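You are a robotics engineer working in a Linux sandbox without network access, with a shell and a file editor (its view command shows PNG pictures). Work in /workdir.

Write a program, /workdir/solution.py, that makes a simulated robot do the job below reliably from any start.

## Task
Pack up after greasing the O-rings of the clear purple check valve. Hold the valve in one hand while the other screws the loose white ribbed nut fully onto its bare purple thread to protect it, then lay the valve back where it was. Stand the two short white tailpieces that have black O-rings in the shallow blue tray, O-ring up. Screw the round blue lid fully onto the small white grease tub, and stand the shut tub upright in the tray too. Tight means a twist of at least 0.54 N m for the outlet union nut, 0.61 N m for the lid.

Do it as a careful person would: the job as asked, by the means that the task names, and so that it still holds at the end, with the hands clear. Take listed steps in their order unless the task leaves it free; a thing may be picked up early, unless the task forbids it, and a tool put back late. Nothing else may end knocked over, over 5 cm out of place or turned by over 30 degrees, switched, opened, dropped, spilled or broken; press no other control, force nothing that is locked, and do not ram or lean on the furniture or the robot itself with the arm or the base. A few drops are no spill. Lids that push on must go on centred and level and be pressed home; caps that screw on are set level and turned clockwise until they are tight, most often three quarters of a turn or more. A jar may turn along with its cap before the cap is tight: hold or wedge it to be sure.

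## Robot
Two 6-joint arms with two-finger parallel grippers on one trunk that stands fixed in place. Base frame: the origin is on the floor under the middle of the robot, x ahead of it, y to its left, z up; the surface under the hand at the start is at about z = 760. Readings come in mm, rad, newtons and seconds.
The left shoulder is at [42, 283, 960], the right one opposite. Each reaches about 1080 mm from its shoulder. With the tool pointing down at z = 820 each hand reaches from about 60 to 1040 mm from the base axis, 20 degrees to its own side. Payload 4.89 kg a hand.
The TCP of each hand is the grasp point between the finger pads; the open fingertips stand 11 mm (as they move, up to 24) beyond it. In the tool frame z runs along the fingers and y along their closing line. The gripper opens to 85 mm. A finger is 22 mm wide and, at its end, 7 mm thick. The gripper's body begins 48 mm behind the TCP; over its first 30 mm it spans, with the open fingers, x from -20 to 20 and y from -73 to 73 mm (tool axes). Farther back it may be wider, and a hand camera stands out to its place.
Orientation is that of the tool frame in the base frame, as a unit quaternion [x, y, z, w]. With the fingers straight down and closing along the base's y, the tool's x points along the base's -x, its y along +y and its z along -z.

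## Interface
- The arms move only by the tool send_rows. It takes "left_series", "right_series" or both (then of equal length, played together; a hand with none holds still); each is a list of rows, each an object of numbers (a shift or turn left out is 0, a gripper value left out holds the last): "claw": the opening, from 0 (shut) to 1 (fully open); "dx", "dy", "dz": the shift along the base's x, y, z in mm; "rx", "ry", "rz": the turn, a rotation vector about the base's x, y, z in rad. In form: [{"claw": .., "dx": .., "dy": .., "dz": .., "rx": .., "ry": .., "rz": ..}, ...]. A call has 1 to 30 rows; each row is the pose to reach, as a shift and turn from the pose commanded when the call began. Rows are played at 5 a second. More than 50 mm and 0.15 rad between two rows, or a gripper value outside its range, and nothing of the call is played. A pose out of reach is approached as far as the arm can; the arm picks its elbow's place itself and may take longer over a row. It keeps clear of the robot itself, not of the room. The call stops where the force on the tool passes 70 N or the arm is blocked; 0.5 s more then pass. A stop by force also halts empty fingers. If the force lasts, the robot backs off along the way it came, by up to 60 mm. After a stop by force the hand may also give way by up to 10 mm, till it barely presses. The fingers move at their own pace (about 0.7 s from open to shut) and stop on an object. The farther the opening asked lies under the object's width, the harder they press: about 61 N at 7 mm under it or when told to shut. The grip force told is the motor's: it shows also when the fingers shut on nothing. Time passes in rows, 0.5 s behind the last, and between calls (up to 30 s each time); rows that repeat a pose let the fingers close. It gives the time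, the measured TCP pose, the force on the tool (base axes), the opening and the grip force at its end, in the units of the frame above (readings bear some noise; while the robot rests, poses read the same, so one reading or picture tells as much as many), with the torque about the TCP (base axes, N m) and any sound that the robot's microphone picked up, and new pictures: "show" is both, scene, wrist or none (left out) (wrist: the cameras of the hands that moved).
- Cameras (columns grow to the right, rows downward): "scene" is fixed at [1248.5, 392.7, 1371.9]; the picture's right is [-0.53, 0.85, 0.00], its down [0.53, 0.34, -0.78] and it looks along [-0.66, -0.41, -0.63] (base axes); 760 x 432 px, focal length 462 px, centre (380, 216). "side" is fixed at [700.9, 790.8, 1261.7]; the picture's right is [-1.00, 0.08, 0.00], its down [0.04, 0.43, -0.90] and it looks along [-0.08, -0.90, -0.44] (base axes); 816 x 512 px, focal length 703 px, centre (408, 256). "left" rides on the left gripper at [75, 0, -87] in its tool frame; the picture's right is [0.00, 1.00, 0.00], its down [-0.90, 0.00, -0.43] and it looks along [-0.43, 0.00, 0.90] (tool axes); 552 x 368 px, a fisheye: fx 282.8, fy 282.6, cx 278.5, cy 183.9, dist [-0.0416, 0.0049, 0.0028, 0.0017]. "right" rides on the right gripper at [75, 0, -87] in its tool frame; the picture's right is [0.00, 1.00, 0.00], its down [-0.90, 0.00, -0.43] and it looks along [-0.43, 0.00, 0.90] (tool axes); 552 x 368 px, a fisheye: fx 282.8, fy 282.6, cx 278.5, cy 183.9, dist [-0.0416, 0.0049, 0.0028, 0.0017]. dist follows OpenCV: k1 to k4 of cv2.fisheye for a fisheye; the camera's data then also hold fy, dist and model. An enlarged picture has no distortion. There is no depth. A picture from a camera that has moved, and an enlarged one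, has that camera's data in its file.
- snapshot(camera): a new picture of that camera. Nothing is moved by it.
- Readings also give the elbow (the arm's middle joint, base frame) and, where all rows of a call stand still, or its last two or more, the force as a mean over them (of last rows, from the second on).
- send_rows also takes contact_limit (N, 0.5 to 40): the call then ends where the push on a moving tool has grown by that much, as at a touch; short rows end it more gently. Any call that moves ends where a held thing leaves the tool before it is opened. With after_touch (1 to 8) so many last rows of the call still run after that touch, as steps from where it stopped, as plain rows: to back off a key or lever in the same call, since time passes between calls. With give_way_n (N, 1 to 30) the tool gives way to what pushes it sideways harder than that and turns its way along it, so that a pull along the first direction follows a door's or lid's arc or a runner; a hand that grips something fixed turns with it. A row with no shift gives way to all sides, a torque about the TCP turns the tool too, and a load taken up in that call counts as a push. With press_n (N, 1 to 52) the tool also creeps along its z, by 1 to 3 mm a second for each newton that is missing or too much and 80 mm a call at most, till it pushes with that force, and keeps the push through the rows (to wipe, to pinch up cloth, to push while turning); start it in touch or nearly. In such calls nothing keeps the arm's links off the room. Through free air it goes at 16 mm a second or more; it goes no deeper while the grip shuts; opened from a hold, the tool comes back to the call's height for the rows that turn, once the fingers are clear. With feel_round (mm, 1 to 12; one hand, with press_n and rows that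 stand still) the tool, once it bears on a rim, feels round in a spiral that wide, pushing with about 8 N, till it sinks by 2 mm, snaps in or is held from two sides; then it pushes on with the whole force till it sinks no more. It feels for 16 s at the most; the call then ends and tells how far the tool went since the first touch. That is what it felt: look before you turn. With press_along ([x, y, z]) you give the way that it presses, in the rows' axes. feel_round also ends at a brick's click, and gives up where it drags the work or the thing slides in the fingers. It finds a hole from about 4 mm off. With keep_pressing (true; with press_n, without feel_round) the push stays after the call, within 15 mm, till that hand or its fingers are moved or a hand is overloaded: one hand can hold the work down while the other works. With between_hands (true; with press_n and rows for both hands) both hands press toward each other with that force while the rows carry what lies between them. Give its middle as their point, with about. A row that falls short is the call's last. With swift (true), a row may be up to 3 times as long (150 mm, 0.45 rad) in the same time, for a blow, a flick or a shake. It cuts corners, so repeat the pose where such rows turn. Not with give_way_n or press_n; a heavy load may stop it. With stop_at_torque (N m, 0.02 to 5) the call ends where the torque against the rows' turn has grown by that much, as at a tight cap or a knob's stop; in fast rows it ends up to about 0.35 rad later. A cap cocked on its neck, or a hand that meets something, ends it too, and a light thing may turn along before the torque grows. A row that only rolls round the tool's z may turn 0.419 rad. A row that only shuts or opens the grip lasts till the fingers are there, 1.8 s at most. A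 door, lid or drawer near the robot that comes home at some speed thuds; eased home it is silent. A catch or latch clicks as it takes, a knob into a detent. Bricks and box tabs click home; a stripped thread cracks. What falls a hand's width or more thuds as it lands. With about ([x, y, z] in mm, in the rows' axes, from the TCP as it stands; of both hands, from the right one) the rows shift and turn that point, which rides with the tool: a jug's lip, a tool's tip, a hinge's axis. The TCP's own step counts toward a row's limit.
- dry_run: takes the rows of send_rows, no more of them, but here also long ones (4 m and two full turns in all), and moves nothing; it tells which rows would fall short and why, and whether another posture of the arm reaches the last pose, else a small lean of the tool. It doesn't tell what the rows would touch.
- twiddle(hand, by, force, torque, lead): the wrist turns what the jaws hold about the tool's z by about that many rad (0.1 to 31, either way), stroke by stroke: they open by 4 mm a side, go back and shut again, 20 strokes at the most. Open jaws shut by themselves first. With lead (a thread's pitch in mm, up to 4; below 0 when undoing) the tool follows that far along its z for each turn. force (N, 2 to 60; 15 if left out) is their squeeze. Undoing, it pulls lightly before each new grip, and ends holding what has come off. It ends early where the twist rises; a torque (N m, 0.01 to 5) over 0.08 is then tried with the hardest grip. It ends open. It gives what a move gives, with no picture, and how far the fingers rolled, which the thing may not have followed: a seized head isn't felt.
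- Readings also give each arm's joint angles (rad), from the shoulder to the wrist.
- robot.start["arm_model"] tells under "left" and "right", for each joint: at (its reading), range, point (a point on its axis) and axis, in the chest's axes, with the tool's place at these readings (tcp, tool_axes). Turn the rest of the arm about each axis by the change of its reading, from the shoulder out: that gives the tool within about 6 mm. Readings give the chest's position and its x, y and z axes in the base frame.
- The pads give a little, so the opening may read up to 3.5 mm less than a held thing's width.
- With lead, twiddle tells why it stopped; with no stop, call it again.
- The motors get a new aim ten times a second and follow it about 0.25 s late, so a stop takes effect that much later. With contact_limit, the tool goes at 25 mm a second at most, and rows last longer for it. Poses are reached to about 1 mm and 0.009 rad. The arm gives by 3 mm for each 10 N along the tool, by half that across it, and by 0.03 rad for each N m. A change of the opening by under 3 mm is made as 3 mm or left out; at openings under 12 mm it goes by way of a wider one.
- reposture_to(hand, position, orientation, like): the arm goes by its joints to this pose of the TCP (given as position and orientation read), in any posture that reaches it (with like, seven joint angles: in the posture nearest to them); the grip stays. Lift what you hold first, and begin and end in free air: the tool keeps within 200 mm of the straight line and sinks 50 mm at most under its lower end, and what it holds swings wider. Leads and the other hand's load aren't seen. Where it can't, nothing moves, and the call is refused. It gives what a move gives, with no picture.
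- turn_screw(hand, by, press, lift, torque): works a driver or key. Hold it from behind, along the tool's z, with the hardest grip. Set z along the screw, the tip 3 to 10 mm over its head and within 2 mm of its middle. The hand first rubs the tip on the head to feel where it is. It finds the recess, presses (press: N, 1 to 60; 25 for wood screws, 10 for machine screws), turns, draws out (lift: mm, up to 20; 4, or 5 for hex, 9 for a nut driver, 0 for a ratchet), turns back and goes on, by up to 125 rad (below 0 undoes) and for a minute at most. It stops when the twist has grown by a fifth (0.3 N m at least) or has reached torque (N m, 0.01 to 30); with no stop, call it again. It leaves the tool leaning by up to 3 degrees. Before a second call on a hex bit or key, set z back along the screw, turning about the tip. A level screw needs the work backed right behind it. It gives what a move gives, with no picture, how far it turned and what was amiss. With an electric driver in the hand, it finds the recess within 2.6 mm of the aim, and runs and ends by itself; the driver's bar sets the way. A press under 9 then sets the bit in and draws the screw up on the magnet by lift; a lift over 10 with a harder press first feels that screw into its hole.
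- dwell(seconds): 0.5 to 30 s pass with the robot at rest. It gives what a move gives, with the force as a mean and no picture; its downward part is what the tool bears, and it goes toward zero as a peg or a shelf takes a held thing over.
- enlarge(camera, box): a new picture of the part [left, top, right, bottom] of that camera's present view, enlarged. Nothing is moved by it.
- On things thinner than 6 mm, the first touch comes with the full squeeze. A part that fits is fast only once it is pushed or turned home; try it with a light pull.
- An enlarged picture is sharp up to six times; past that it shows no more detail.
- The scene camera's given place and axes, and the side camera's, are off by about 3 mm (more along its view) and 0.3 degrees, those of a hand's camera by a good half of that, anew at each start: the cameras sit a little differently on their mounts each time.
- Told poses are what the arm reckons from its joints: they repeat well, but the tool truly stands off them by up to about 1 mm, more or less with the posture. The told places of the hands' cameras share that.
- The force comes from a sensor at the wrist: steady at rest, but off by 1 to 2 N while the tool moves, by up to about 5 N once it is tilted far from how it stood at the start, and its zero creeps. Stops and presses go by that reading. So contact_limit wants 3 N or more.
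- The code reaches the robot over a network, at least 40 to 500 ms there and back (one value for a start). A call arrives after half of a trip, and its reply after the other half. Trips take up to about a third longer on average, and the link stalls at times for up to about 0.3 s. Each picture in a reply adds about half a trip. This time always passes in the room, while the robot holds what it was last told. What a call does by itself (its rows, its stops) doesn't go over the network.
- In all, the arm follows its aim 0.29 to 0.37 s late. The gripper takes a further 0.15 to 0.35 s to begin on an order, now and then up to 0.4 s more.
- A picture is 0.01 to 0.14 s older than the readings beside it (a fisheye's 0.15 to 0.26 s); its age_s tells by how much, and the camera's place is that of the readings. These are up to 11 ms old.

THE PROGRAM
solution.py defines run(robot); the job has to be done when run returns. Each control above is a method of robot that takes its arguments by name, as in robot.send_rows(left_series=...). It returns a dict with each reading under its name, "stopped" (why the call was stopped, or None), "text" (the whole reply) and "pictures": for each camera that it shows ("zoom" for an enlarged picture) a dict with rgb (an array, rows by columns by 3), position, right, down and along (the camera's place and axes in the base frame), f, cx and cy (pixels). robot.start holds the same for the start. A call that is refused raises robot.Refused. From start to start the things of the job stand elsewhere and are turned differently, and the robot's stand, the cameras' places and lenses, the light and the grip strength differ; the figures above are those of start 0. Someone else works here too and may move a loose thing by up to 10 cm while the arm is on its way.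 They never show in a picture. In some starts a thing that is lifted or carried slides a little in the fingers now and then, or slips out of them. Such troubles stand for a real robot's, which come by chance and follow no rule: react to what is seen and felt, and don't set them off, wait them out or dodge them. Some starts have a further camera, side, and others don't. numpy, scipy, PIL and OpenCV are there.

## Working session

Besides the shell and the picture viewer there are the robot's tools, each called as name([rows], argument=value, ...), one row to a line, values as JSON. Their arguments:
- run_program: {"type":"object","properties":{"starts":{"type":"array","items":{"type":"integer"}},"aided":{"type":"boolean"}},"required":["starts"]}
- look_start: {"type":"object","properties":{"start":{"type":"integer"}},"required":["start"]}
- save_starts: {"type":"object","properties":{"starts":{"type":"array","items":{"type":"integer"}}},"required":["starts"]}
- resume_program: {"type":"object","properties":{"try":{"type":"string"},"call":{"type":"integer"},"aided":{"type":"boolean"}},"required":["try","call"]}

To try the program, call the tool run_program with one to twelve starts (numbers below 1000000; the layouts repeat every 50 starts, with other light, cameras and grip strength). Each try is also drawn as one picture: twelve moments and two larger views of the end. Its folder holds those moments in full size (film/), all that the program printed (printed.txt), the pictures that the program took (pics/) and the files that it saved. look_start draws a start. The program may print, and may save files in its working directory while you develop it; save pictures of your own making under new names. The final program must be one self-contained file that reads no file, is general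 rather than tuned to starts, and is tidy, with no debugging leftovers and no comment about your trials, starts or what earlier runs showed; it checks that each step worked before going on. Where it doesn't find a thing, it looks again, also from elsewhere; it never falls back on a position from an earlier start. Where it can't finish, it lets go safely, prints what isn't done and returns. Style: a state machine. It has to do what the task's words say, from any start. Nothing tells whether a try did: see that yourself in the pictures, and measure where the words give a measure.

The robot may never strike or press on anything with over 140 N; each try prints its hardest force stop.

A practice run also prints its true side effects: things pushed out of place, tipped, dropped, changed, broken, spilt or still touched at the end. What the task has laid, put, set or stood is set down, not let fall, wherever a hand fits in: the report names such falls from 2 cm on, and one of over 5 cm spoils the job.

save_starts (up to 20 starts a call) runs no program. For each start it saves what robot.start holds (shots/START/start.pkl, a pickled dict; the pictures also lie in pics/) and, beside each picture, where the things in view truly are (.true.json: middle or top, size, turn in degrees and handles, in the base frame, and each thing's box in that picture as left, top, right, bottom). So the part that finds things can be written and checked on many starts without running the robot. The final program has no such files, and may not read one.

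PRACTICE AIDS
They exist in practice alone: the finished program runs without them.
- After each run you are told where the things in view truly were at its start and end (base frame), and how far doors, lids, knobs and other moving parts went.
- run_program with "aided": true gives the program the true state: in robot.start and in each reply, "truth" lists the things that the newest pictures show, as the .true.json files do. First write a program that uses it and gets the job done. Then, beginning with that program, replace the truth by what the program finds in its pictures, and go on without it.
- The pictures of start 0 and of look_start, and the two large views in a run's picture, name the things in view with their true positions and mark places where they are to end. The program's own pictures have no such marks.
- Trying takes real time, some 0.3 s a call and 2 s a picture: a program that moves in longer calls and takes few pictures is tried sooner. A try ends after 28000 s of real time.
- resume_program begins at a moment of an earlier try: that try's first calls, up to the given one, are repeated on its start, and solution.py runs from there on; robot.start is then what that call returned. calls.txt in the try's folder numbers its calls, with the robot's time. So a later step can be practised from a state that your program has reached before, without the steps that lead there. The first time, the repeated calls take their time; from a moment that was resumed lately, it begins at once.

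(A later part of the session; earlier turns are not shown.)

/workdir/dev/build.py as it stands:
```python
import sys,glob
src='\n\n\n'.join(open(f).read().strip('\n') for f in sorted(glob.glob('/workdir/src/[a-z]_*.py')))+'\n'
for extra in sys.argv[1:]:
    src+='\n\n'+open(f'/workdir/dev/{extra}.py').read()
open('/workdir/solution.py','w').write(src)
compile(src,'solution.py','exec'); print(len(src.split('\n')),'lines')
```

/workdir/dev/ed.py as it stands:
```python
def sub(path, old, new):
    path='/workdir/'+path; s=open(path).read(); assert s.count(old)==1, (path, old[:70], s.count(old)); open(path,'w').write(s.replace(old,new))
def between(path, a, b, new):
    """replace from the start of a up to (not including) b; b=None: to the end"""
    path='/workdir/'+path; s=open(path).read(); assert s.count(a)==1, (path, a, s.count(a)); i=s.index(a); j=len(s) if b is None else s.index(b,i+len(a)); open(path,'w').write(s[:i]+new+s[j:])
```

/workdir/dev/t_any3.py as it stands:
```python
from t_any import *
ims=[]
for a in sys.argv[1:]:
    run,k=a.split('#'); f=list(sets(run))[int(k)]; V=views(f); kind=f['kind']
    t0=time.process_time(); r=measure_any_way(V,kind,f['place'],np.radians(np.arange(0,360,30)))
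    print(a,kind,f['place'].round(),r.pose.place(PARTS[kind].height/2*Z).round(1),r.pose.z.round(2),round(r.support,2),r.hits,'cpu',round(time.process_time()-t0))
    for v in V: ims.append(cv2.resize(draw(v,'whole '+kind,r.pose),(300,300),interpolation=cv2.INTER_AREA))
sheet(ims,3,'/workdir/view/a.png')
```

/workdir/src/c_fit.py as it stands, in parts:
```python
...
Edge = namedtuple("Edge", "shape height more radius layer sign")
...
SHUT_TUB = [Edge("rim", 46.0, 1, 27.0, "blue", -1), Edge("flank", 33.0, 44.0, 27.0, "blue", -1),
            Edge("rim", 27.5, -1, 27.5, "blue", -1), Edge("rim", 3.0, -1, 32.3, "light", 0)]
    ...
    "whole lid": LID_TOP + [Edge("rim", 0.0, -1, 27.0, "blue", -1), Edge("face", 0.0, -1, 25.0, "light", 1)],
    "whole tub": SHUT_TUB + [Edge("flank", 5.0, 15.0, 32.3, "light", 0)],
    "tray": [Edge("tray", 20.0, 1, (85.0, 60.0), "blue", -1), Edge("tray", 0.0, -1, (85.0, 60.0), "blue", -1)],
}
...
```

View /workdir/view/a.png

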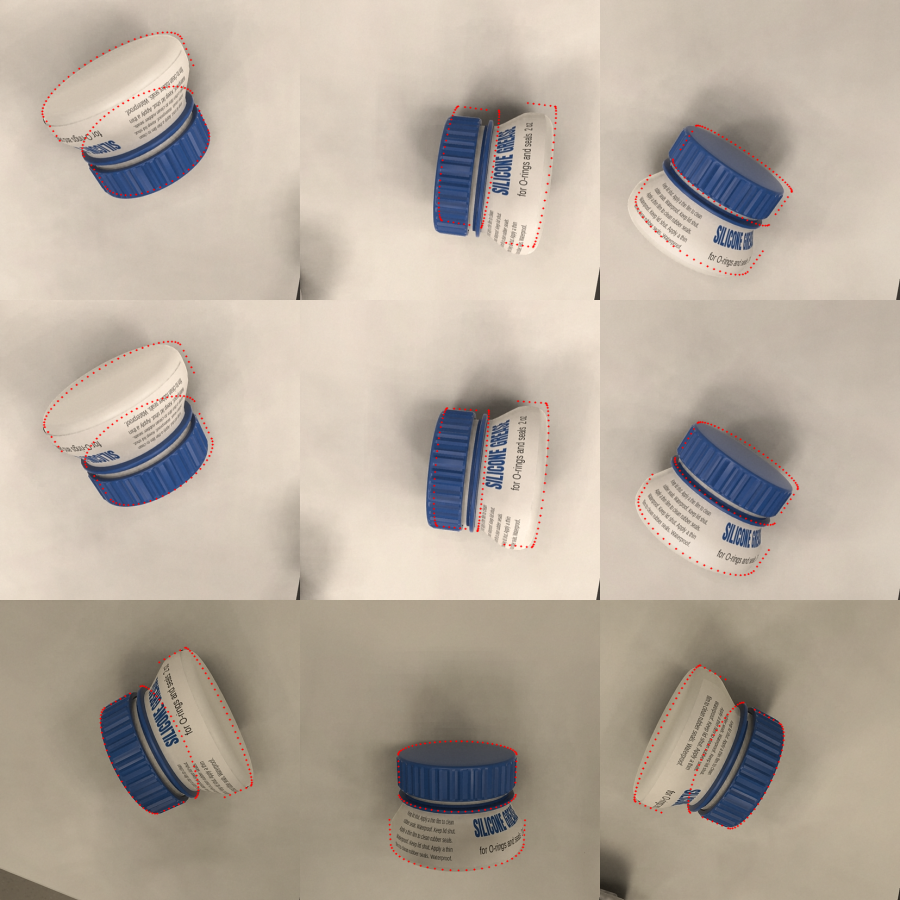

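```bash
cd /workdir/dev && cat > /tmp/e5.py <<'EOF'
import sys; sys.path.insert(0,'/workdir/dev')
from ed import *
sub('src/c_fit.py','''    "whole tub": SHUT_TUB + [Edge("flank", 5.0, 15.0, 32.3, "light", 0)],
''','''    "whole tub": SHUT_TUB[:2] + [Edge("rim", 3.0, -1, 32.0, "light", 0)],
''')
EOF
python /tmp/e5.py; python t_any3.py 015_start428#0 015_start428#2 015_start428#6 015_start371#0 015_start371#2 015_start428#4
```

```text
015_start428#0 tub [464. -80. 760.] [450.5 -60.2 790.3] [ 0.58 -0.79 -0.18] 0.67 139 cpu 18
015_start428#2 tub [468. -80. 760.] [450.4 -61.  791.6] [ 0.58 -0.79 -0.18] 0.58 120 cpu 14
015_start428#6 tub [464. -76. 760.] [450.7 -60.2 790.1] [ 0.58 -0.79 -0.18] 0.65 134 cpu 13
015_start371#0 tub [ 640. -288.  760.] [ 656.5 -280.9  792.7] [-0.96 -0.22 -0.17] 0.8 169 cpu 13
015_start371#2 tub [ 657. -277.  760.] [ 656.5 -278.   783.5] [-0.   -0.01  1.  ] 0.98 201 cpu 13
015_start428#4 tub [826. -28. 760.] [853.6  -9.8 788.8] [ 0.77  0.62 -0.13] 0.36 71 cpu 14
```

View /workdir/view/a.png

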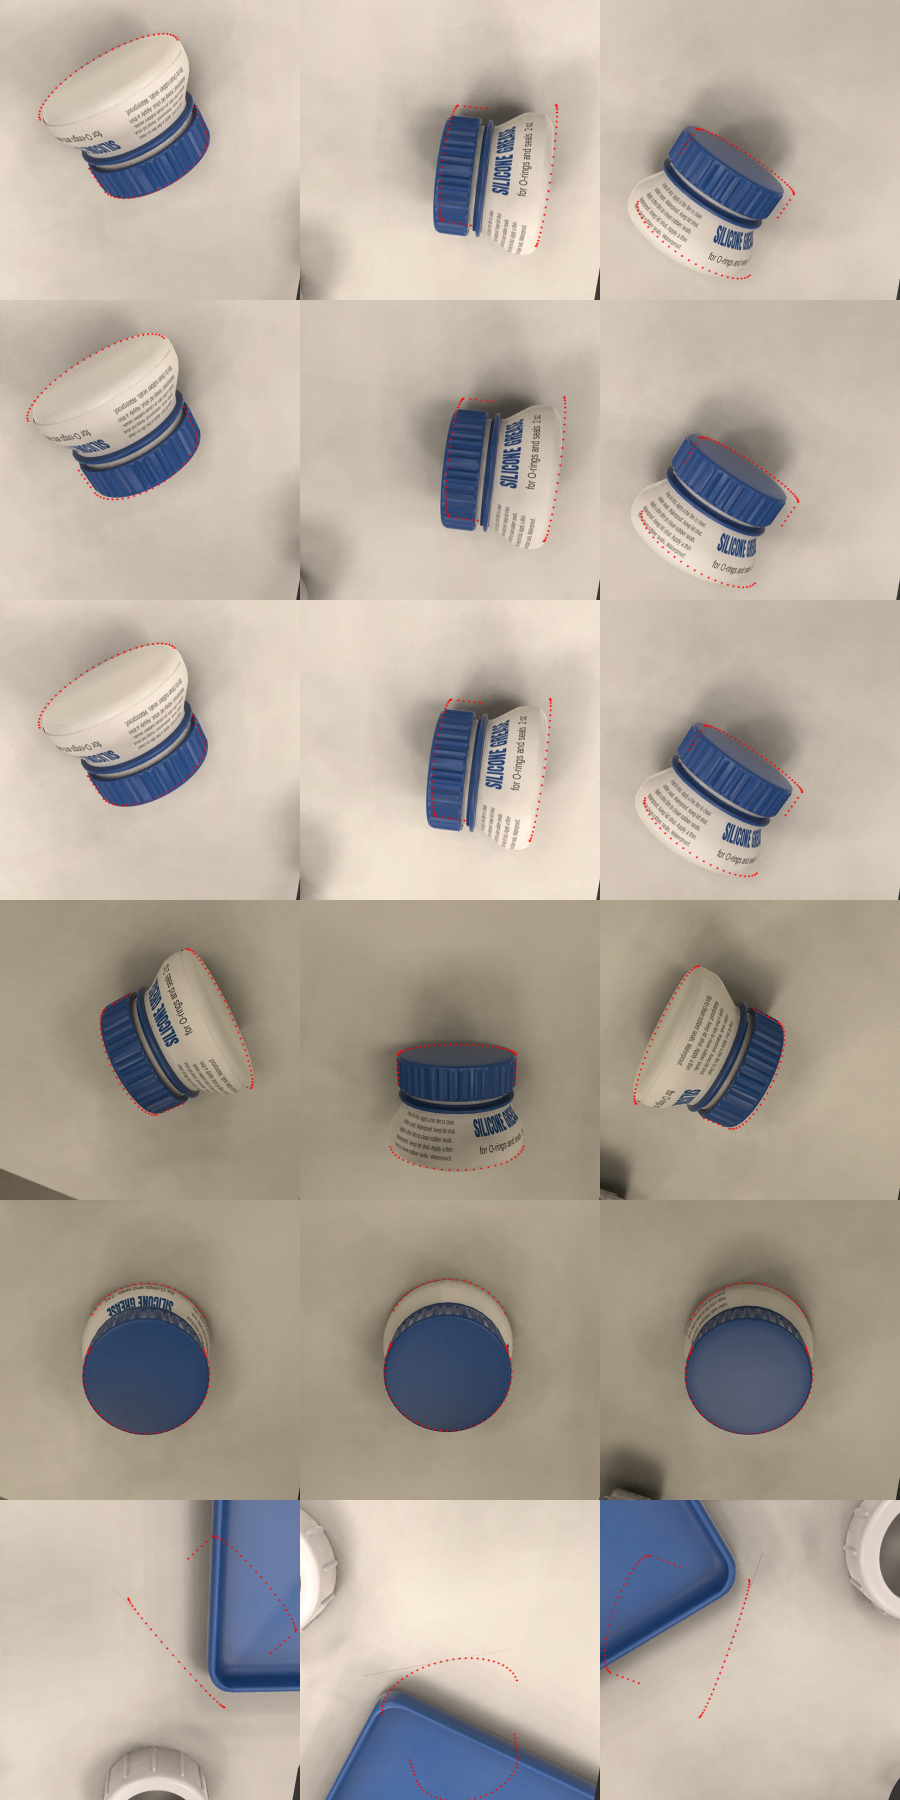

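```bash
cd /workdir && python dev/build.py hook && python dev/names.py
```

```text
1965 lines
undefined []
unused []
self attrs unknown {'at'}
long lines []
```

run_program(starts=[37,38,39,1100,1101,1102,1103,1104,1106,1107,1108,1109])

```text
start 37: the program ran to its end; ended at 514 s after 242 calls; force stops 0; side effects: none; picture: runs/016_start37/film.png
truly, at the start (base frame, mm): clear check valve middle [726.0, -19.0, 791.0], turned 111.0 degrees; outlet tailpiece middle [856.0, -149.0, 776.0], turned 45.0 degrees; parts tray top [999.0, 90.0, 764.0], turned -41.0 degrees; inlet tailpiece middle [742.0, 134.0, 776.0], turned 45.0 degrees; grease tub middle [497.0, 196.0, 781.0], turned -85.0 degrees; desk sign back leaf middle [792.0, 247.0, 807.0], turned to 0.0 degrees (shut -20.0, open 0.0); red desk sign middle [802.0, 230.0, 807.0], turned 29.0 degrees; inlet union nut middle [669.0, -40.0, 791.0], turned -69.0 degrees; lid middle [622.0, 155.0, 767.0], turned 45.0 degrees; inlet o-ring middle [742.0, 134.0, 791.0], turned 45.0 degrees; long pipe stub middle [927.0, 432.0, 777.0], turned -134.0 degrees; tester bleed button middle [1003.0, 567.0, 840.0], slid to -0.0 (shut 0.0, open 4.0); leak tester middle [981.0, 574.0, 835.0], turned 45.0 degrees; wooden dowel middle [990.0, 318.0, 764.0], turned 51.0 degrees; outlet o-ring middle [856.0, -149.0, 791.0], turned 45.0 degrees; tester pump plunger middle [1004.0, 633.0, 881.0], slid to -0.0 (shut 0.0, open 25.0)
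truly, at the end (base frame, mm): clear check valve middle [727.0, -20.0, 791.0], turned 111.0 degrees; outlet tailpiece middle [940.0, 103.0, 780.0], turned 54.0 degrees; parts tray top [999.0, 90.0, 764.0], turned -41.0 degrees; inlet tailpiece middle [992.0, 131.0, 780.0], turned 14.0 degrees; grease tub middle [1011.0, 62.0, 785.0], turned 146.0 degrees; desk sign back leaf middle [792.0, 247.0, 807.0], turned to 0.0 degrees (shut -20.0, open 0.0); red desk sign middle [802.0, 230.0, 807.0], turned 29.0 degrees; inlet union nut middle [670.0, -41.0, 791.0], turned -69.0 degrees
truly, parts that move: desk sign back leaf turns from -20 (shut) to 0 (open) degrees: 0 at the start, 0 to 0 on the way, 0 at the end; tester bleed button slides from 0 (shut) to 4 (open) mm: -0 at the start, -0 to -0 on the way, -0 at the end; tester pump plunger slides from 0 (shut) to 25 (open) mm: -0 at the start, -0 to -0 on the way, -0 at the end; valve flap turns from 0 (shut) to 50 (open) degrees: -0 at the start, -0 to -0 on the way, -0 at the end
the nut is tight at 0.83 N m
the lid is tight at 0.91 N m
done: the valve is capped and back; the tailpieces and the shut tub stand in the tray
END t 513.6 calls 242 cpu 35.7

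start 38: the program ran to its end; ended at 442 s after 227 calls; force stops 0; side effects: none; picture: runs/016_start38/film.png
truly, at the start (base frame, mm): clear check valve middle [726.0, -89.0, 791.0], turned 111.0 degrees; outlet tailpiece middle [856.0, -219.0, 776.0], turned 45.0 degrees; parts tray top [975.0, 37.0, 764.0], turned 39.0 degrees; inlet tailpiece middle [742.0, 63.0, 776.0], turned 45.0 degrees; grease tub middle [476.0, -76.0, 781.0], turned -112.0 degrees; lid middle [622.0, 85.0, 767.0], turned 45.0 degrees; inlet o-ring middle [742.0, 63.0, 791.0], turned 45.0 degrees; desk sign back leaf middle [792.0, 177.0, 807.0], turned to 0.0 degrees (shut -20.0, open 0.0); red desk sign middle [802.0, 159.0, 807.0], turned 29.0 degrees; inlet union nut middle [669.0, -111.0, 791.0], turned -69.0 degrees
truly, at the end (base frame, mm): clear check valve middle [731.0, -89.0, 791.0], turned 111.0 degrees; outlet tailpiece middle [976.0, 5.0, 780.0], turned 56.0 degrees; parts tray top [975.0, 37.0, 764.0], turned 39.0 degrees; inlet tailpiece middle [917.0, 26.0, 780.0], turned -75.0 degrees; grease tub middle [998.0, 73.0, 785.0], turned 149.0 degrees; inlet union nut middle [674.0, -112.0, 791.0], turned -69.0 degrees; desk sign back leaf middle [792.0, 177.0, 807.0], turned to 0.0 degrees (shut -20.0, open 0.0); red desk sign middle [802.0, 159.0, 807.0], turned 29.0 degrees
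truly, parts that move: desk sign back leaf turns from -20 (shut) to 0 (open) degrees: 0 at the start, 0 to 0 on the way, 0 at the end; valve flap turns from 0 (shut) to 50 (open) degrees: -0 at the start, -0 to -0 on the way, -0 at the end; white ball valve handle turns from 90 (shut) to 0 (open) degrees: 0 at the start, 0 to 0 on the way, 0 at the end
the nut is tight at 0.86 N m
the lid is tight at 0.93 N m
done: the valve is capped and back; the tailpieces and the shut tub stand in the tray
END t 441.6 calls 227 cpu 25.5

start 39: the program ran to its end; ended at 562 s after 239 calls; force stops 0; side effects: none; picture: runs/016_start39/film.png
truly, at the start (base frame, mm): clear check valve middle [655.0, -89.0, 791.0], turned 111.0 degrees; outlet tailpiece middle [785.0, -219.0, 776.0], turned 45.0 degrees; parts tray top [866.0, 37.0, 764.0], turned -124.0 degrees; inlet tailpiece middle [672.0, 64.0, 776.0], turned 45.0 degrees; grease tub middle [521.0, -193.0, 781.0], turned 64.0 degrees; lid middle [552.0, 85.0, 767.0], turned 45.0 degrees; inlet o-ring middle [672.0, 64.0, 791.0], turned 45.0 degrees; desk sign back leaf middle [721.0, 177.0, 807.0], turned to 0.0 degrees (shut -20.0, open 0.0); red desk sign middle [731.0, 159.0, 807.0], turned 29.0 degrees; inlet union nut middle [598.0, -111.0, 791.0], turned -69.0 degrees; outlet o-ring middle [785.0, -219.0, 791.0], turned 45.0 degrees
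truly, at the end (base frame, mm): clear check valve middle [656.0, -86.0, 791.0], turned 111.0 degrees; outlet tailpiece middle [832.0, 33.0, 780.0], turned -85.0 degrees; parts tray top [866.0, 37.0, 764.0], turned -124.0 degrees; inlet tailpiece middle [861.0, -21.0, 780.0], turned -75.0 degrees; grease tub middle [896.0, 64.0, 785.0], turned 35.0 degrees; inlet union nut middle [599.0, -108.0, 792.0], turned -69.0 degrees; desk sign back leaf middle [721.0, 177.0, 807.0], turned to 0.0 degrees (shut -20.0, open 0.0); red desk sign middle [731.0, 159.0, 807.0], turned 29.0 degrees; outlet union nut middle [713.0, -64.0, 791.0], turned 111.0 degrees; gauge needle middle [856.0, 487.0, 876.0], turned to -0.0 degrees (shut 0.0, open 240.0)
truly, parts that move: desk sign back leaf turns from -20 (shut) to 0 (open) degrees: 0 at the start, 0 to 0 on the way, 0 at the end; tester bleed button slides from 0 (shut) to 4 (open) mm: -0 at the start, -0 to -0 on the way, -0 at the end; gauge needle turns from 0 (shut) to 240 (open) degrees: -0 at the start, -0 to -0 on the way, -0 at the end; valve flap turns from 0 (shut) to 50 (open) degrees: -0 at the start, -0 to -0 on the way, -0 at the end
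the nut is tight at 0.83 N m
the lid is tight at 0.94 N m
done: the valve is capped and back; the tailpieces and the shut tub stand in the tray
END t 562.2 calls 239 cpu 26.2

start 1100: the program ran to its end; ended at 465 s after 229 calls; force stops 0; side effects: none; picture: runs/016_start1100/film.png
truly, at the start (base frame, mm): clear check valve middle [691.0, -54.0, 791.0], turned 111.0 degrees; outlet tailpiece middle [820.0, -184.0, 776.0], turned 45.0 degrees; parts tray top [942.0, 82.0, 764.0], turned -135.0 degrees; inlet tailpiece middle [707.0, 99.0, 776.0], turned 45.0 degrees; grease tub middle [586.0, -197.0, 781.0], turned -44.0 degrees; lid middle [587.0, 120.0, 767.0], turned 45.0 degrees; inlet o-ring middle [707.0, 99.0, 791.0], turned 45.0 degrees; desk sign back leaf middle [756.0, 212.0, 807.0], turned to 0.0 degrees (shut -20.0, open 0.0); red desk sign middle [766.0, 194.0, 807.0], turned 29.0 degrees; outlet o-ring middle [820.0, -184.0, 791.0], turned 45.0 degrees; inlet union nut middle [634.0, -76.0, 791.0], turned -69.0 degrees
truly, at the end (base frame, mm): clear check valve middle [688.0, -56.0, 791.0], turned 111.0 degrees; outlet tailpiece middle [886.0, 63.0, 780.0], turned 35.0 degrees; parts tray top [942.0, 82.0, 764.0], turned -135.0 degrees; inlet tailpiece middle [945.0, 48.0, 780.0], turned -55.0 degrees; grease tub middle [959.0, 118.0, 785.0], turned -142.0 degrees; desk sign back leaf middle [756.0, 212.0, 807.0], turned to 0.0 degrees (shut -20.0, open 0.0); inlet union nut middle [631.0, -78.0, 791.0], turned -69.0 degrees; red desk sign middle [766.0, 194.0, 807.0], turned 29.0 degrees
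truly, parts that move: desk sign back leaf turns from -20 (shut) to 0 (open) degrees: 0 at the start, 0 to 0 on the way, 0 at the end; gauge needle turns from 0 (shut) to 240 (open) degrees: -0 at the start, -0 to -0 on the way, -0 at the end; valve flap turns from 0 (shut) to 50 (open) degrees: -0 at the start, -0 to -0 on the way, -0 at the end
the nut is tight at 0.91 N m
the lid is tight at 0.93 N m
done: the valve is capped and back; the tailpieces and the shut tub stand in the tray
END t 464.6 calls 229 cpu 31.1

start 1101: the program ran to its end; ended at 468 s after 222 calls; force stops 0; side effects: none; picture: runs/016_start1101/film.png
truly, at the start (base frame, mm): clear check valve middle [691.0, -54.0, 791.0], turned 111.0 degrees; outlet tailpiece middle [820.0, -184.0, 776.0], turned 45.0 degrees; parts tray top [955.0, 68.0, 764.0], turned 100.0 degrees; inlet tailpiece middle [707.0, 99.0, 776.0], turned 45.0 degrees; grease tub middle [429.0, 9.0, 781.0], turned -29.0 degrees; lid middle [587.0, 120.0, 767.0], turned 45.0 degrees; desk sign back leaf middle [756.0, 212.0, 807.0], turned to 0.0 degrees (shut -20.0, open 0.0); red desk sign middle [766.0, 194.0, 807.0], turned 29.0 degrees; inlet o-ring middle [707.0, 99.0, 791.0], turned 45.0 degrees; inlet union nut middle [634.0, -76.0, 791.0], turned -69.0 degrees; outlet o-ring middle [820.0, -184.0, 791.0], turned 45.0 degrees; outlet union nut middle [863.0, -85.0, 774.0], turned 45.0 degrees
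truly, at the end (base frame, mm): clear check valve middle [691.0, -57.0, 791.0], turned 111.0 degrees; outlet tailpiece middle [976.0, 95.0, 780.0], turned 61.0 degrees; parts tray top [955.0, 68.0, 764.0], turned 100.0 degrees; inlet tailpiece middle [919.0, 116.0, 780.0], turned 33.0 degrees; grease tub middle [947.0, 26.0, 785.0], turned -140.0 degrees; desk sign back leaf middle [756.0, 212.0, 807.0], turned to 0.0 degrees (shut -20.0, open 0.0); inlet union nut middle [634.0, -79.0, 791.0], turned -69.0 degrees; red desk sign middle [766.0, 194.0, 807.0], turned 29.0 degrees
truly, parts that move: desk sign back leaf turns from -20 (shut) to 0 (open) degrees: 0 at the start, 0 to 0 on the way, 0 at the end; gauge needle turns from 0 (shut) to 240 (open) degrees: -0 at the start, -0 to -0 on the way, -0 at the end; valve flap turns from 0 (shut) to 50 (open) degrees: -0 at the start, -0 to -0 on the way, -0 at the end
the nut is tight at 0.84 N m
the lid is tight at 0.90 N m
done: the valve is capped and back; the tailpieces and the shut tub stand in the tray
END t 468.0 calls 222 cpu 25.8

start 1102: the program ran to its end; ended at 488 s after 227 calls; force stops 0; side effects: none; picture: runs/016_start1102/film.png
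truly, at the start (base frame, mm): clear check valve middle [655.0, -89.0, 791.0], turned 111.0 degrees; outlet tailpiece middle [785.0, -219.0, 776.0], turned 45.0 degrees; parts tray top [881.0, 34.0, 764.0], turned -43.0 degrees; inlet tailpiece middle [672.0, 63.0, 776.0], turned 45.0 degrees; grease tub middle [408.0, 12.0, 781.0], turned -31.0 degrees; outlet o-ring middle [785.0, -219.0, 791.0], turned 45.0 degrees; inlet union nut middle [598.0, -111.0, 791.0], turned -69.0 degrees; lid middle [552.0, 85.0, 767.0], turned 45.0 degrees; desk sign back leaf middle [721.0, 177.0, 807.0], turned to 0.0 degrees (shut -20.0, open 0.0); outlet union nut middle [827.0, -120.0, 774.0], turned 45.0 degrees; red desk sign middle [731.0, 159.0, 807.0], turned 29.0 degrees; inlet o-ring middle [672.0, 63.0, 791.0], turned 45.0 degrees
truly, at the end (base frame, mm): clear check valve middle [656.0, -86.0, 791.0], turned 112.0 degrees; outlet tailpiece middle [825.0, 50.0, 780.0], turned 15.0 degrees; parts tray top [881.0, 34.0, 764.0], turned -43.0 degrees; inlet tailpiece middle [882.0, 66.0, 780.0], turned -165.0 degrees; grease tub middle [900.0, -4.0, 785.0], turned -133.0 degrees; inlet union nut middle [599.0, -109.0, 792.0], turned -68.0 degrees; desk sign back leaf middle [721.0, 177.0, 807.0], turned to 0.0 degrees (shut -20.0, open 0.0); red desk sign middle [731.0, 159.0, 807.0], turned 29.0 degrees; outlet union nut middle [713.0, -64.0, 791.0], turned 112.0 degrees; gauge needle middle [856.0, 487.0, 876.0], turned to -0.0 degrees (shut 0.0, open 240.0)
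truly, parts that move: desk sign back leaf turns from -20 (shut) to 0 (open) degrees: 0 at the start, 0 to 0 on the way, 0 at the end; tester bleed button slides from 0 (shut) to 4 (open) mm: -0 at the start, -0 to -0 on the way, -0 at the end; gauge needle turns from 0 (shut) to 240 (open) degrees: -0 at the start, -0 to -0 on the way, -0 at the end; valve flap turns from 0 (shut) to 50 (open) degrees: -0 at the start, -0 to -0 on the way, -0 at the end; white ball valve handle turns from 90 (shut) to 0 (open) degrees: 0 at the start, 0 to 0 on the way, 0 at the end
the nut is tight at 0.84 N m
the lid is tight at 0.90 N m
done: the valve is capped and back; the tailpieces and the shut tub stand in the tray
END t 488.2 calls 227 cpu 25.5

start 1103: the program ran to its end; ended at 461 s after 223 calls; force stops 0; side effects: none; picture: runs/016_start1103/film.png
truly, at the start (base frame, mm): clear check valve middle [691.0, -54.0, 791.0], turned 111.0 degrees; outlet tailpiece middle [820.0, -184.0, 776.0], turned 45.0 degrees; parts tray top [938.0, 42.0, 764.0], turned -83.0 degrees; inlet tailpiece middle [707.0, 99.0, 776.0], turned 45.0 degrees; grease tub middle [634.0, 205.0, 781.0], turned 132.0 degrees; inlet union nut middle [634.0, -76.0, 791.0], turned -69.0 degrees; lid middle [587.0, 120.0, 767.0], turned 45.0 degrees; desk sign back leaf middle [756.0, 212.0, 807.0], turned to 0.0 degrees (shut -20.0, open 0.0); inlet o-ring middle [707.0, 99.0, 791.0], turned 45.0 degrees; red desk sign middle [766.0, 194.0, 807.0], turned 29.0 degrees; outlet o-ring middle [820.0, -184.0, 791.0], turned 45.0 degrees; outlet union nut middle [863.0, -85.0, 774.0], turned 45.0 degrees
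truly, at the end (base frame, mm): clear check valve middle [692.0, -58.0, 791.0], turned 111.0 degrees; outlet tailpiece middle [962.0, 60.0, 780.0], turned 65.0 degrees; parts tray top [938.0, 42.0, 764.0], turned -83.0 degrees; inlet tailpiece middle [907.0, 88.0, 780.0], turned -176.0 degrees; grease tub middle [928.0, -1.0, 785.0], turned -30.0 degrees; desk sign back leaf middle [756.0, 212.0, 807.0], turned to 0.0 degrees (shut -20.0, open 0.0); inlet union nut middle [635.0, -80.0, 791.0], turned -69.0 degrees; red desk sign middle [766.0, 194.0, 807.0], turned 29.0 degrees
truly, parts that move: desk sign back leaf turns from -20 (shut) to 0 (open) degrees: 0 at the start, 0 to 0 on the way, 0 at the end; gauge needle turns from 0 (shut) to 240 (open) degrees: -0 at the start, -0 to -0 on the way, -0 at the end; valve flap turns from 0 (shut) to 50 (open) degrees: -0 at the start, -0 to -0 on the way, -0 at the end
the nut is tight at 0.84 N m
the lid is tight at 0.92 N m
done: the valve is capped and back; the tailpieces and the shut tub stand in the tray
END t 461.3 calls 223 cpu 34.7

start 1104: the program ran to its end; ended at 748 s after 421 calls; force stops 0; side effects: none; picture: runs/016_start1104/film.png
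truly, at the start (base frame, mm): clear check valve middle [726.0, -19.0, 791.0], turned 111.0 degrees; outlet tailpiece middle [856.0, -149.0, 776.0], turned 45.0 degrees; parts tray top [973.0, 89.0, 764.0], turned -168.0 degrees; inlet tailpiece middle [742.0, 134.0, 776.0], turned 45.0 degrees; grease tub middle [542.0, -11.0, 781.0], turned -113.0 degrees; outlet o-ring middle [856.0, -149.0, 791.0], turned 45.0 degrees; desk sign back leaf middle [792.0, 247.0, 807.0], turned to 0.0 degrees (shut -20.0, open 0.0); red desk sign middle [802.0, 230.0, 807.0], turned 29.0 degrees; inlet union nut middle [669.0, -40.0, 791.0], turned -69.0 degrees; lid middle [622.0, 155.0, 767.0], turned 45.0 degrees; inlet o-ring middle [742.0, 134.0, 791.0], turned 45.0 degrees; outlet union nut middle [898.0, -50.0, 774.0], turned 45.0 degrees; long pipe stub middle [927.0, 432.0, 777.0], turned -134.0 degrees
truly, at the end (base frame, mm): clear check valve middle [728.0, -20.0, 791.0], turned 111.0 degrees; outlet tailpiece middle [916.0, 105.0, 780.0], turned 17.0 degrees; parts tray top [972.0, 89.0, 764.0], turned -167.0 degrees; inlet tailpiece middle [952.0, 57.0, 780.0], turned -75.0 degrees; grease tub middle [559.0, 30.0, 781.0], turned 114.0 degrees; lid middle [559.0, 30.0, 802.0], turned -26.0 degrees; desk sign back leaf middle [792.0, 247.0, 807.0], turned to 0.0 degrees (shut -20.0, open 0.0); red desk sign middle [802.0, 230.0, 807.0], turned 29.0 degrees; inlet union nut middle [670.0, -41.0, 791.0], turned -69.0 degrees
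truly, parts that move: desk sign back leaf turns from -20 (shut) to 0 (open) degrees: 0 at the start, 0 to 0 on the way, 0 at the end; valve flap turns from 0 (shut) to 50 (open) degrees: -0 at the start, -0 to -0 on the way, -0 at the end; gauge needle turns from 0 (shut) to 240 (open) degrees: -0 at the start, -0 to -0 on the way, -0 at the end
the nut is tight at 0.87 N m
take_lid: the tub is not where it was
put_down: the lid did not come to rest where it should
put_down: the lid did not come to rest where it should
put_down: the lid did not come to rest where it should
put_down: the lid did not come to rest where it should
put_down: the lid did not come to rest where it should
put_down: the lid did not come to rest where it should
put_down: the lid did not come to rest where it should
put_down: the lid did not come to rest where it should
put_down: the lid did not come to rest where it should
put_down: the lid did not come to rest where it should
put_down: the lid did not come to rest where it should
put_down: the lid did not come to rest where it should
not done: screw the lid tight; stand the tub in the tray
END t 747.7 calls 421 cpu 71.7

start 1106: the program ran to its end; ended at 526 s after 250 calls; force stops 0; side effects: none; picture: runs/016_start1106/film.png
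truly, at the start (base frame, mm): clear check valve middle [762.0, -54.0, 791.0], turned 111.0 degrees; outlet tailpiece middle [891.0, -184.0, 776.0], turned 45.0 degrees; parts tray top [1032.0, 46.0, 764.0], turned -17.0 degrees; inlet tailpiece middle [778.0, 99.0, 776.0], turned 45.0 degrees; grease tub middle [483.0, -19.0, 781.0], turned 116.0 degrees; desk sign back leaf middle [827.0, 212.0, 807.0], turned to 0.0 degrees (shut -20.0, open 0.0); lid middle [658.0, 120.0, 767.0], turned 45.0 degrees; inlet union nut middle [704.0, -76.0, 791.0], turned -69.0 degrees; red desk sign middle [837.0, 194.0, 807.0], turned 29.0 degrees; outlet o-ring middle [891.0, -184.0, 791.0], turned 45.0 degrees; inlet o-ring middle [778.0, 99.0, 791.0], turned 45.0 degrees; outlet union nut middle [933.0, -85.0, 774.0], turned 45.0 degrees; long pipe stub middle [962.0, 396.0, 777.0], turned -134.0 degrees
truly, at the end (base frame, mm): clear check valve middle [760.0, -51.0, 791.0], turned 111.0 degrees; outlet tailpiece middle [988.0, 95.0, 780.0], turned 116.0 degrees; parts tray top [1032.0, 46.0, 764.0], turned -17.0 degrees; inlet tailpiece middle [974.0, 34.0, 780.0], turned -56.0 degrees; grease tub middle [1038.0, 55.0, 785.0], turned 20.0 degrees; inlet union nut middle [703.0, -73.0, 791.0], turned -69.0 degrees; desk sign back leaf middle [827.0, 212.0, 807.0], turned to 0.0 degrees (shut -20.0, open 0.0)
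truly, parts that move: desk sign back leaf turns from -20 (shut) to 0 (open) degrees: 0 at the start, 0 to 0 on the way, 0 at the end; valve flap turns from 0 (shut) to 50 (open) degrees: -0 at the start, -0 to -0 on the way, -0 at the end
the nut is tight at 0.86 N m
the lid is tight at 0.91 N m
done: the valve is capped and back; the tailpieces and the shut tub stand in the tray
END t 526.2 calls 250 cpu 29.0

start 1107: the program ran to its end; ended at 506 s after 233 calls; force stops 0; side effects: none; picture: runs/016_start1107/film.png
truly, at the start (base frame, mm): clear check valve middle [655.0, -89.0, 791.0], turned 111.0 degrees; outlet tailpiece middle [785.0, -219.0, 776.0], turned 45.0 degrees; parts tray top [912.0, 44.0, 764.0], turned -128.0 degrees; inlet tailpiece middle [672.0, 63.0, 776.0], turned 45.0 degrees; grease tub middle [482.0, 133.0, 781.0], turned 51.0 degrees; lid middle [552.0, 85.0, 767.0], turned 45.0 degrees; desk sign back leaf middle [721.0, 177.0, 807.0], turned to 0.0 degrees (shut -20.0, open 0.0); red desk sign middle [731.0, 159.0, 807.0], turned 29.0 degrees; inlet o-ring middle [672.0, 63.0, 791.0], turned 45.0 degrees; inlet union nut middle [598.0, -111.0, 791.0], turned -69.0 degrees; outlet o-ring middle [785.0, -219.0, 791.0], turned 45.0 degrees
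truly, at the end (base frame, mm): clear check valve middle [656.0, -87.0, 791.0], turned 112.0 degrees; outlet tailpiece middle [923.0, 100.0, 780.0], turned 15.0 degrees; parts tray top [912.0, 44.0, 764.0], turned -128.0 degrees; inlet tailpiece middle [941.0, 40.0, 780.0], turned -36.0 degrees; grease tub middle [874.0, 21.0, 785.0], turned -8.0 degrees; inlet union nut middle [599.0, -109.0, 792.0], turned -68.0 degrees; desk sign back leaf middle [721.0, 177.0, 807.0], turned to 0.0 degrees (shut -20.0, open 0.0); red desk sign middle [731.0, 159.0, 807.0], turned 29.0 degrees; outlet union nut middle [713.0, -64.0, 791.0], turned 112.0 degrees; gauge needle middle [856.0, 487.0, 876.0], turned to -0.0 degrees (shut 0.0, open 240.0)
truly, parts that move: desk sign back leaf turns from -20 (shut) to 0 (open) degrees: 0 at the start, 0 to 0 on the way, 0 at the end; gauge needle turns from 0 (shut) to 240 (open) degrees: -0 at the start, -0 to -0 on the way, -0 at the end; valve flap turns from 0 (shut) to 50 (open) degrees: -0 at the start, -0 to -0 on the way, -0 at the end; white ball valve handle turns from 90 (shut) to 0 (open) degrees: 0 at the start, 0 to 0 on the way, 0 at the end
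the nut is tight at 0.83 N m
the lid is tight at 0.89 N m
done: the valve is capped and back; the tailpieces and the shut tub stand in the tray
END t 506.0 calls 233 cpu 30.7

start 1108: the program ran to its end; ended at 452 s after 233 calls; force stops 0; side effects: none; picture: runs/016_start1108/film.png
truly, at the start (base frame, mm): clear check valve middle [655.0, -89.0, 791.0], turned 111.0 degrees; outlet tailpiece middle [785.0, -219.0, 776.0], turned 45.0 degrees; parts tray top [895.0, 37.0, 764.0], turned 92.0 degrees; inlet tailpiece middle [672.0, 63.0, 776.0], turned 45.0 degrees; grease tub middle [341.0, 27.0, 781.0], turned -118.0 degrees; desk sign back leaf middle [721.0, 177.0, 807.0], turned to 0.0 degrees (shut -20.0, open 0.0); red desk sign middle [731.0, 159.0, 807.0], turned 29.0 degrees; lid middle [552.0, 85.0, 767.0], turned 45.0 degrees; inlet o-ring middle [672.0, 63.0, 791.0], turned 45.0 degrees; inlet union nut middle [598.0, -111.0, 791.0], turned -69.0 degrees; outlet o-ring middle [785.0, -219.0, 791.0], turned 45.0 degrees; long pipe stub middle [856.0, 361.0, 777.0], turned -134.0 degrees
truly, at the end (base frame, mm): clear check valve middle [655.0, -94.0, 791.0], turned 111.0 degrees; outlet tailpiece middle [871.0, -14.0, 780.0], turned 5.0 degrees; parts tray top [895.0, 37.0, 764.0], turned 92.0 degrees; inlet tailpiece middle [921.0, 21.0, 780.0], turned 9.0 degrees; grease tub middle [880.0, 75.0, 785.0], turned 114.0 degrees; inlet union nut middle [598.0, -116.0, 791.0], turned -69.0 degrees; desk sign back leaf middle [721.0, 177.0, 807.0], turned to 0.0 degrees (shut -20.0, open 0.0); red desk sign middle [731.0, 159.0, 807.0], turned 29.0 degrees; outlet union nut middle [712.0, -72.0, 792.0], turned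 111.0 degrees; gauge needle middle [856.0, 487.0, 876.0], turned to -0.0 degrees (shut 0.0, open 240.0)
truly, parts that move: desk sign back leaf turns from -20 (shut) to 0 (open) degrees: 0 at the start, 0 to 0 on the way, 0 at the end; tester bleed button slides from 0 (shut) to 4 (open) mm: -0 at the start, -0 to -0 on the way, -0 at the end; gauge needle turns from 0 (shut) to 240 (open) degrees: -0 at the start, -0 to -0 on the way, -0 at the end; valve flap turns from 0 (shut) to 50 (open) degrees: -0 at the start, -0 to -0 on the way, -0 at the end
the nut is tight at 0.94 N m
the lid is tight at 0.93 N m
done: the valve is capped and back; the tailpieces and the shut tub stand in the tray
END t 451.7 calls 233 cpu 28.4

start 1109: the program ran to its end; ended at 448 s after 226 calls; force stops 0; side effects: none; picture: runs/016_start1109/film.png
truly, at the start (base frame, mm): clear check valve middle [655.0, -89.0, 791.0], turned 111.0 degrees; outlet tailpiece middle [785.0, -219.0, 776.0], turned 45.0 degrees; parts tray top [895.0, 1.0, 764.0], turned -46.0 degrees; inlet tailpiece middle [672.0, 63.0, 776.0], turned 45.0 degrees; grease tub middle [486.0, -35.0, 781.0], turned 25.0 degrees; lid middle [552.0, 85.0, 767.0], turned 45.0 degrees; desk sign back leaf middle [721.0, 177.0, 807.0], turned to 0.0 degrees (shut -20.0, open 0.0); inlet o-ring middle [672.0, 63.0, 791.0], turned 45.0 degrees; red desk sign middle [731.0, 159.0, 807.0], turned 29.0 degrees; outlet o-ring middle [785.0, -219.0, 791.0], turned 45.0 degrees; inlet union nut middle [598.0, -111.0, 791.0], turned -69.0 degrees; long pipe stub middle [856.0, 361.0, 777.0], turned -134.0 degrees; outlet union nut middle [827.0, -120.0, 774.0], turned 45.0 degrees
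truly, at the end (base frame, mm): clear check valve middle [656.0, -89.0, 791.0], turned 111.0 degrees; outlet tailpiece middle [842.0, 20.0, 780.0], turned 15.0 degrees; parts tray top [895.0, 1.0, 764.0], turned -46.0 degrees; inlet tailpiece middle [902.0, 34.0, 780.0], turned 44.0 degrees; grease tub middle [911.0, -37.0, 785.0], turned -66.0 degrees; inlet union nut middle [598.0, -111.0, 792.0], turned -69.0 degrees; desk sign back leaf middle [721.0, 177.0, 807.0], turned to 0.0 degrees (shut -20.0, open 0.0); red desk sign middle [731.0, 159.0, 807.0], turned 29.0 degrees; outlet union nut middle [713.0, -67.0, 791.0], turned 111.0 degrees; gauge needle middle [856.0, 487.0, 876.0], turned to -0.0 degrees (shut 0.0, open 240.0)
truly, parts that move: desk sign back leaf turns from -20 (shut) to 0 (open) degrees: 0 at the start, 0 to 0 on the way, 0 at the end; tester bleed button slides from 0 (shut) to 4 (open) mm: -0 at the start, -0 to -0 on the way, -0 at the end; gauge needle turns from 0 (shut) to 240 (open) degrees: -0 at the start, -0 to -0 on the way, -0 at the end; valve flap turns from 0 (shut) to 50 (open) degrees: -0 at the start, -0 to -0 on the way, -0 at the end
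the nut is tight at 0.83 N m
the lid is tight at 0.89 N m
done: the valve is capped and back; the tailpieces and the shut tub stand in the tray
END t 447.8 calls 226 cpu 24.3
```

```bash
cd /workdir; n=$(grep -n "== take_lid" runs/016_start1104/log.txt | head -1 | cut -d: -f1); grep "SURVEY tub" runs/016_start1104/log.txt | head -3; sed -n "$n,+95p" runs/016_start1104/log.txt | cut -c1-170
```

```text
     SURVEY tub open tub [538.0, -12.0, 760.0] [0.0, 0.0, 1.0] 
     SURVEY tub open tub [806.0, 222.0, 760.0] [0.0, 0.0, 1.0] 
     SURVEY tub open tub [806.0, 222.0, 760.0] [0.0, 0.0, 1.0] 
== take_lid  #161
 - take ['left', 'lid'] #161
 - park ['right'] #161
   #162 t=331.9 L n=12  p=[621.7, 154.6, 885.2] F=[1.1, -0.2, -0.2] T=[0.03, 0.14, 0.02] o=69.5 g=0.0 j6=1.618 
   #163 enlarge {'camera': 'left', 'box': [206, 84, 347, 224]}
   MEASURE lid guess [622.0, 154.0, 760.0] -> [623.17, 155.81, 758.92] z [0.0, 0.0, 1.0] yaw 0.0 support 0.94 
   #164 t=333.6 L n=4  p=[623.3, 156.1, 809.3] F=[0.2, 0.7, 0.7] T=[-0.1, 0.03, 0.01] o=69.9 g=0.1 j6=1.607 
   #165 enlarge {'camera': 'left', 'box': [175, 99, 380, 303]}
   MEASURE lid guess [623.2, 155.8, 760.0] -> [622.99, 156.45, 759.89] z [0.0, 0.0, 1.0] yaw 0.0 support 0.96 
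   #166 t=336.0 L n=8 {'contact_limit': 5.0} p=[623.5, 155.9, 781.7] F=[0.3, 0.4, 1.3] T=[-0.04, 0.04, 0.01] o=69.9 g=0.0 j6=1.613 
   #167 t=338.3 L n=2  p=[623.4, 155.9, 781.6] F=[-0.1, 0.3, 1.0] T=[-0.03, -0.04, 0.0] o=54.0 g=47.5 j6=1.614 
   #168 t=339.1 L n=1  p=[623.3, 156.0, 809.6] F=[0.1, 0.0, 1.0] T=[-0.01, 0.0, -0.01] o=54.0 g=47.3 j6=1.614 
 - set_cap  #168
 - find_neck  #168
   #169 t=344.4 L n=23  p=[588.3, -66.2, 872.6] F=[0.2, 0.1, 0.4] T=[-0.01, 0.02, 0.0] o=53.6 g=45.0 j6=-0.265 
   #170 enlarge {'camera': 'left', 'box': [193, 0, 364, 145]}
   MEASURE open tub guess [538.0, -12.0, 760.0] -> [542.6, -10.04, 760.27] z [0.0, 0.0, 1.0] yaw 0.0 support 0.90 
   #171 t=351.2 L n=28  p=[491.8, 43.1, 872.5] F=[0.2, 0.0, 0.4] T=[0.02, 0.02, -0.01] o=53.6 g=45.0 j6=2.812 
   #172 enlarge {'camera': 'left', 'box': [192, 0, 363, 145]}
   MEASURE open tub guess [542.6, -10.0, 760.0] -> [542.85, -10.28, 760.06] z [0.0, 0.0, 1.0] yaw 0.0 support 1.00 
     depth -47.90 roll -2.81 turned 0.00 grip [-0.57, -0.03, 21.6] z [0.005, 0.004, -1.0] camerr [-0.75, -0.02, 2.3] -> None
   #173 enlarge {'camera': 'left', 'box': [154, 114, 401, 361]}
   HELD lid guess [491.4, 43.6, 850.9] -> [492.21, 44.03, 850.6] z [-0.002, -0.005, 1.0] support 0.97 
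   #174 t=352.8 L n=3  p=[543.6, -9.9, 855.1] F=[0.5, 0.2, 0.0] T=[-0.05, 0.07, 0.0] o=53.2 g=43.7 j6=2.845 
   #175 t=354.2 L n=3  p=[542.4, -10.6, 832.9] F=[0.1, 0.5, 0.6] T=[-0.07, 0.01, 0.0] o=53.2 g=43.5 j6=2.85 
   #176 t=355.5 L n=3  p=[543.2, -9.8, 833.1] F=[-0.3, 0.5, 0.6] T=[-0.08, -0.07, 0.0] o=53.2 g=43.6 j6=2.848 
   #177 t=356.8 L n=3  p=[542.4, -10.4, 833.0] F=[-0.6, -0.1, 0.2] T=[0.02, -0.1, 0.0] o=53.2 g=43.7 j6=2.847 
   #178 t=357.9 L n=0 {'seconds': 0.5} p=[542.4, -10.4, 832.9] F=[-0.4, -0.1, 0.4] T=[0.03, -0.07, -0.01] o=53.2 g=43.5 j6=2.847 
   #178 t=357.9 R n=0 {'seconds': 0.5} p=[469.9, -329.8, 1040.9] F=[-0.5, 0.0, 0.6] T=[-0.01, -0.04, -0.02] o=85.1 g=0.1 j6=-0.11 
   #179 t=362.3 L n=19 {'contact_limit': 4.0} p=[543.1, -10.5, 806.9] F=[-0.1, 0.1, -0.5] T=[0.0, -0.03, 0.01] o=52.8 g=42.1 j6=2.847 
   #180 t=363.6 L n=3  p=[543.4, -11.0, 842.0] F=[0.3, 0.3, -0.5] T=[-0.05, 0.04, -0.01] o=52.8 g=42.4 j6=2.848 
 - find_neck  #180
   #181 t=370.1 L n=29  p=[594.2, -63.7, 873.4] F=[-0.1, 0.1, -1.0] T=[-0.02, -0.02, -0.01] o=52.8 g=42.4 j6=-0.26 
   #182 enlarge {'camera': 'left', 'box': [192, 0, 362, 145]}
   MEASURE open tub guess [542.7, -10.2, 760.0] -> [542.72, -10.16, 760.0] z [0.0, 0.0, 1.0] yaw 0.0 support 0.00 
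   #183 snapshot {'camera': 'left'}
   #184 enlarge {'camera': 'left', 'box': [254, 82, 410, 238]}
   MEASURE open tub guess [617.7, -33.2, 760.0] -> [623.85, -30.74, 761.88] z [0.0, 0.0, 1.0] yaw 0.0 support 0.41 
   #185 snapshot {'camera': 'scene'}
   #186 enlarge {'camera': 'left', 'box': [90, 106, 233, 249]}
   MEASURE open tub guess [535.7, -129.2, 760.0] -> [535.72, -129.16, 760.0] z [0.0, 0.0, 1.0] yaw 0.0 support 0.00 
   #187 snapshot {'camera': 'side'}
 ! find_neck: the tub is not where it was
 ! set_cap: the tub is not where it was
 ! take_lid: the tub is not where it was
== recover  #187
 - part  #187
   #188 t=372.3 L n=2  p=[594.2, -63.5, 913.8] F=[-0.6, 0.4, -0.8] T=[-0.07, -0.1, -0.01] o=52.8 g=42.6 j6=-0.272 
== survey  #188
 - park ['left'] #188
   #189 t=376.2 L n=15  p=[469.7, 330.3, 1039.7] F=[-0.2, 0.3, -0.4] T=[-0.04, -0.04, 0.01] o=52.8 g=42.4 j6=-0.105 
 - park ['right'] #189
   #190 snapshot {'camera': 'scene'}
   #191 snapshot {'camera': 'side'}
   #192 t=379.3 L n=10  p=[419.7, 89.9, 1029.5] F=[0.5, 0.2, 0.2] T=[-0.01, 0.07, 0.0] o=52.8 g=42.5 j6=0.468 
   #193 snapshot {'camera': 'left'}
   #194 t=382.5 L n=12  p=[720.8, 169.6, 1029.7] F=[-0.3, 0.1, -1.0] T=[0.0, -0.04, 0.0] o=52.8 g=42.1 j6=-0.127 
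   #195 snapshot {'camera': 'left'}
 - park ['left'] #195
   #196 t=385.3 L n=10  p=[469.5, 329.4, 1040.6] F=[0.3, 0.0, -0.1] T=[0.01, 0.02, 0.0] o=52.8 g=42.5 j6=-0.106 
   #197 t=387.4 R n=7  p=[419.5, -90.4, 1029.7] F=[-0.6, 0.3, 0.3] T=[-0.05, -0.07, -0.01] o=85.1 g=0.0 j6=0.463 
   #198 snapshot {'camera': 'right'}
   #199 t=390.0 R n=9  p=[720.3, -169.6, 1030.1] F=[-0.9, 0.8, 0.2] T=[-0.14, -0.13, -0.02] o=85.1 g=0.0 j6=-0.126 
   #200 snapshot {'camera': 'right'}
 - park ['right'] #200
   #201 t=392.5 R n=8  p=[469.9, -330.0, 1039.9] F=[-0.4, 1.1, 1.0] T=[-0.15, -0.03, -0.02] o=85.1 g=0.0 j6=-0.105 
 - survey [''] #201
     SURVEY valve capped valve [732.1, -18.4, 790.5] [0.94, 0.34, -0.0] 
     SURVEY first tailpiece tailpiece [954.1, 56.5, 764.0] [0.0, 0.0, 1.0] 
     SURVEY second tailpiece tailpiece [916.5, 105.1, 764.0] [0.0, 0.0, 1.0] 
     SURVEY tub open tub [806.0, 222.0, 760.0] [0.0, 0.0, 1.0] 
     SURVEY tray tray [974.1, 89.5, 760.0] [0.0, 0.0, 1.0] 
     clutter 106
== put_down  #201
 - put_aside ['left'] #201
   #202 t=397.1 L n=12  p=[636.5, 259.9, 837.2] F=[-0.4, 0.1, -0.4] T=[-0.01, -0.09, 0.0] o=52.8 g=42.2 j6=-0.126 
   #203 enlarge {'camera': 'left', 'box': [154, 113, 400, 360]}
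   HELD lid guess [636.9, 259.8, 815.3] -> [634.63, 260.69, 826.07] z [-0.15, 0.027, 0.988] support 0.93 
 - set_down ['left', ''] #203
   #204 t=399.3 L n=2  p=[639.7, 258.3, 825.6] F=[-0.5, 0.4, -0.5] T=[-0.04, -0.07, 0.0] o=52.8 g=42.0 j6=-0.113 
   #205 t=401.2 L n=14 {'contact_limit': 4.0} p=[640.6, 258.2, 808.6] F=[-0.5, 0.6, 1.2] T=[-0.09, -0.07, 0.01] o=52.8 g=42.8 j6=-0.115 ["stopped in row 7 (left hand): th
   #206 t=402.4 L n=2  p=[640.6, 258.2, 826.0] F=[0.1, 0.1, 0.8] T=[-0.02, -0.01, -0.02] o=52.8 g=42.7 j6=-0.122 
 ! set_down: the lid did not come to rest where it should
 ! put_aside: the lid did not come to rest where it should
 ! put_down: the lid did not come to rest where it should
== recover  #206
   #207 t=403.7 L n=3  p=[639.8, 258.3, 866.1] F=[0.2, 0.9, -0.5] T=[-0.13, 0.01, 0.01] o=52.8 g=42.1 j6=-0.122 
== survey  #207
 - park ['left'] #207
   #208 t=406.3 L n=9  p=[470.5, 330.2, 1039.7] F=[-0.1, -0.8, 0.0] T=[0.14, -0.02, 0.0] o=52.8 g=42.8 j6=-0.101 
 - park ['right'] #208
   #209 snapshot {'camera': 'scene'}
   #210 snapshot {'camera': 'side'}
   #211 t=409.4 L n=10  p=[420.0, 89.8, 1030.0] F=[-0.3, 0.4, -1.1] T=[-0.05, -0.06, 0.0] o=52.8 g=42.9 j6=0.463 
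   #212 snapshot {'camera': 'left'}
   #213 t=412.7 L n=12  p=[720.1, 169.9, 1030.0] F=[-0.1, 0.5, -0.3] T=[-0.07, -0.02, -0.01] o=52.8 g=43.0 j6=-0.134 
```

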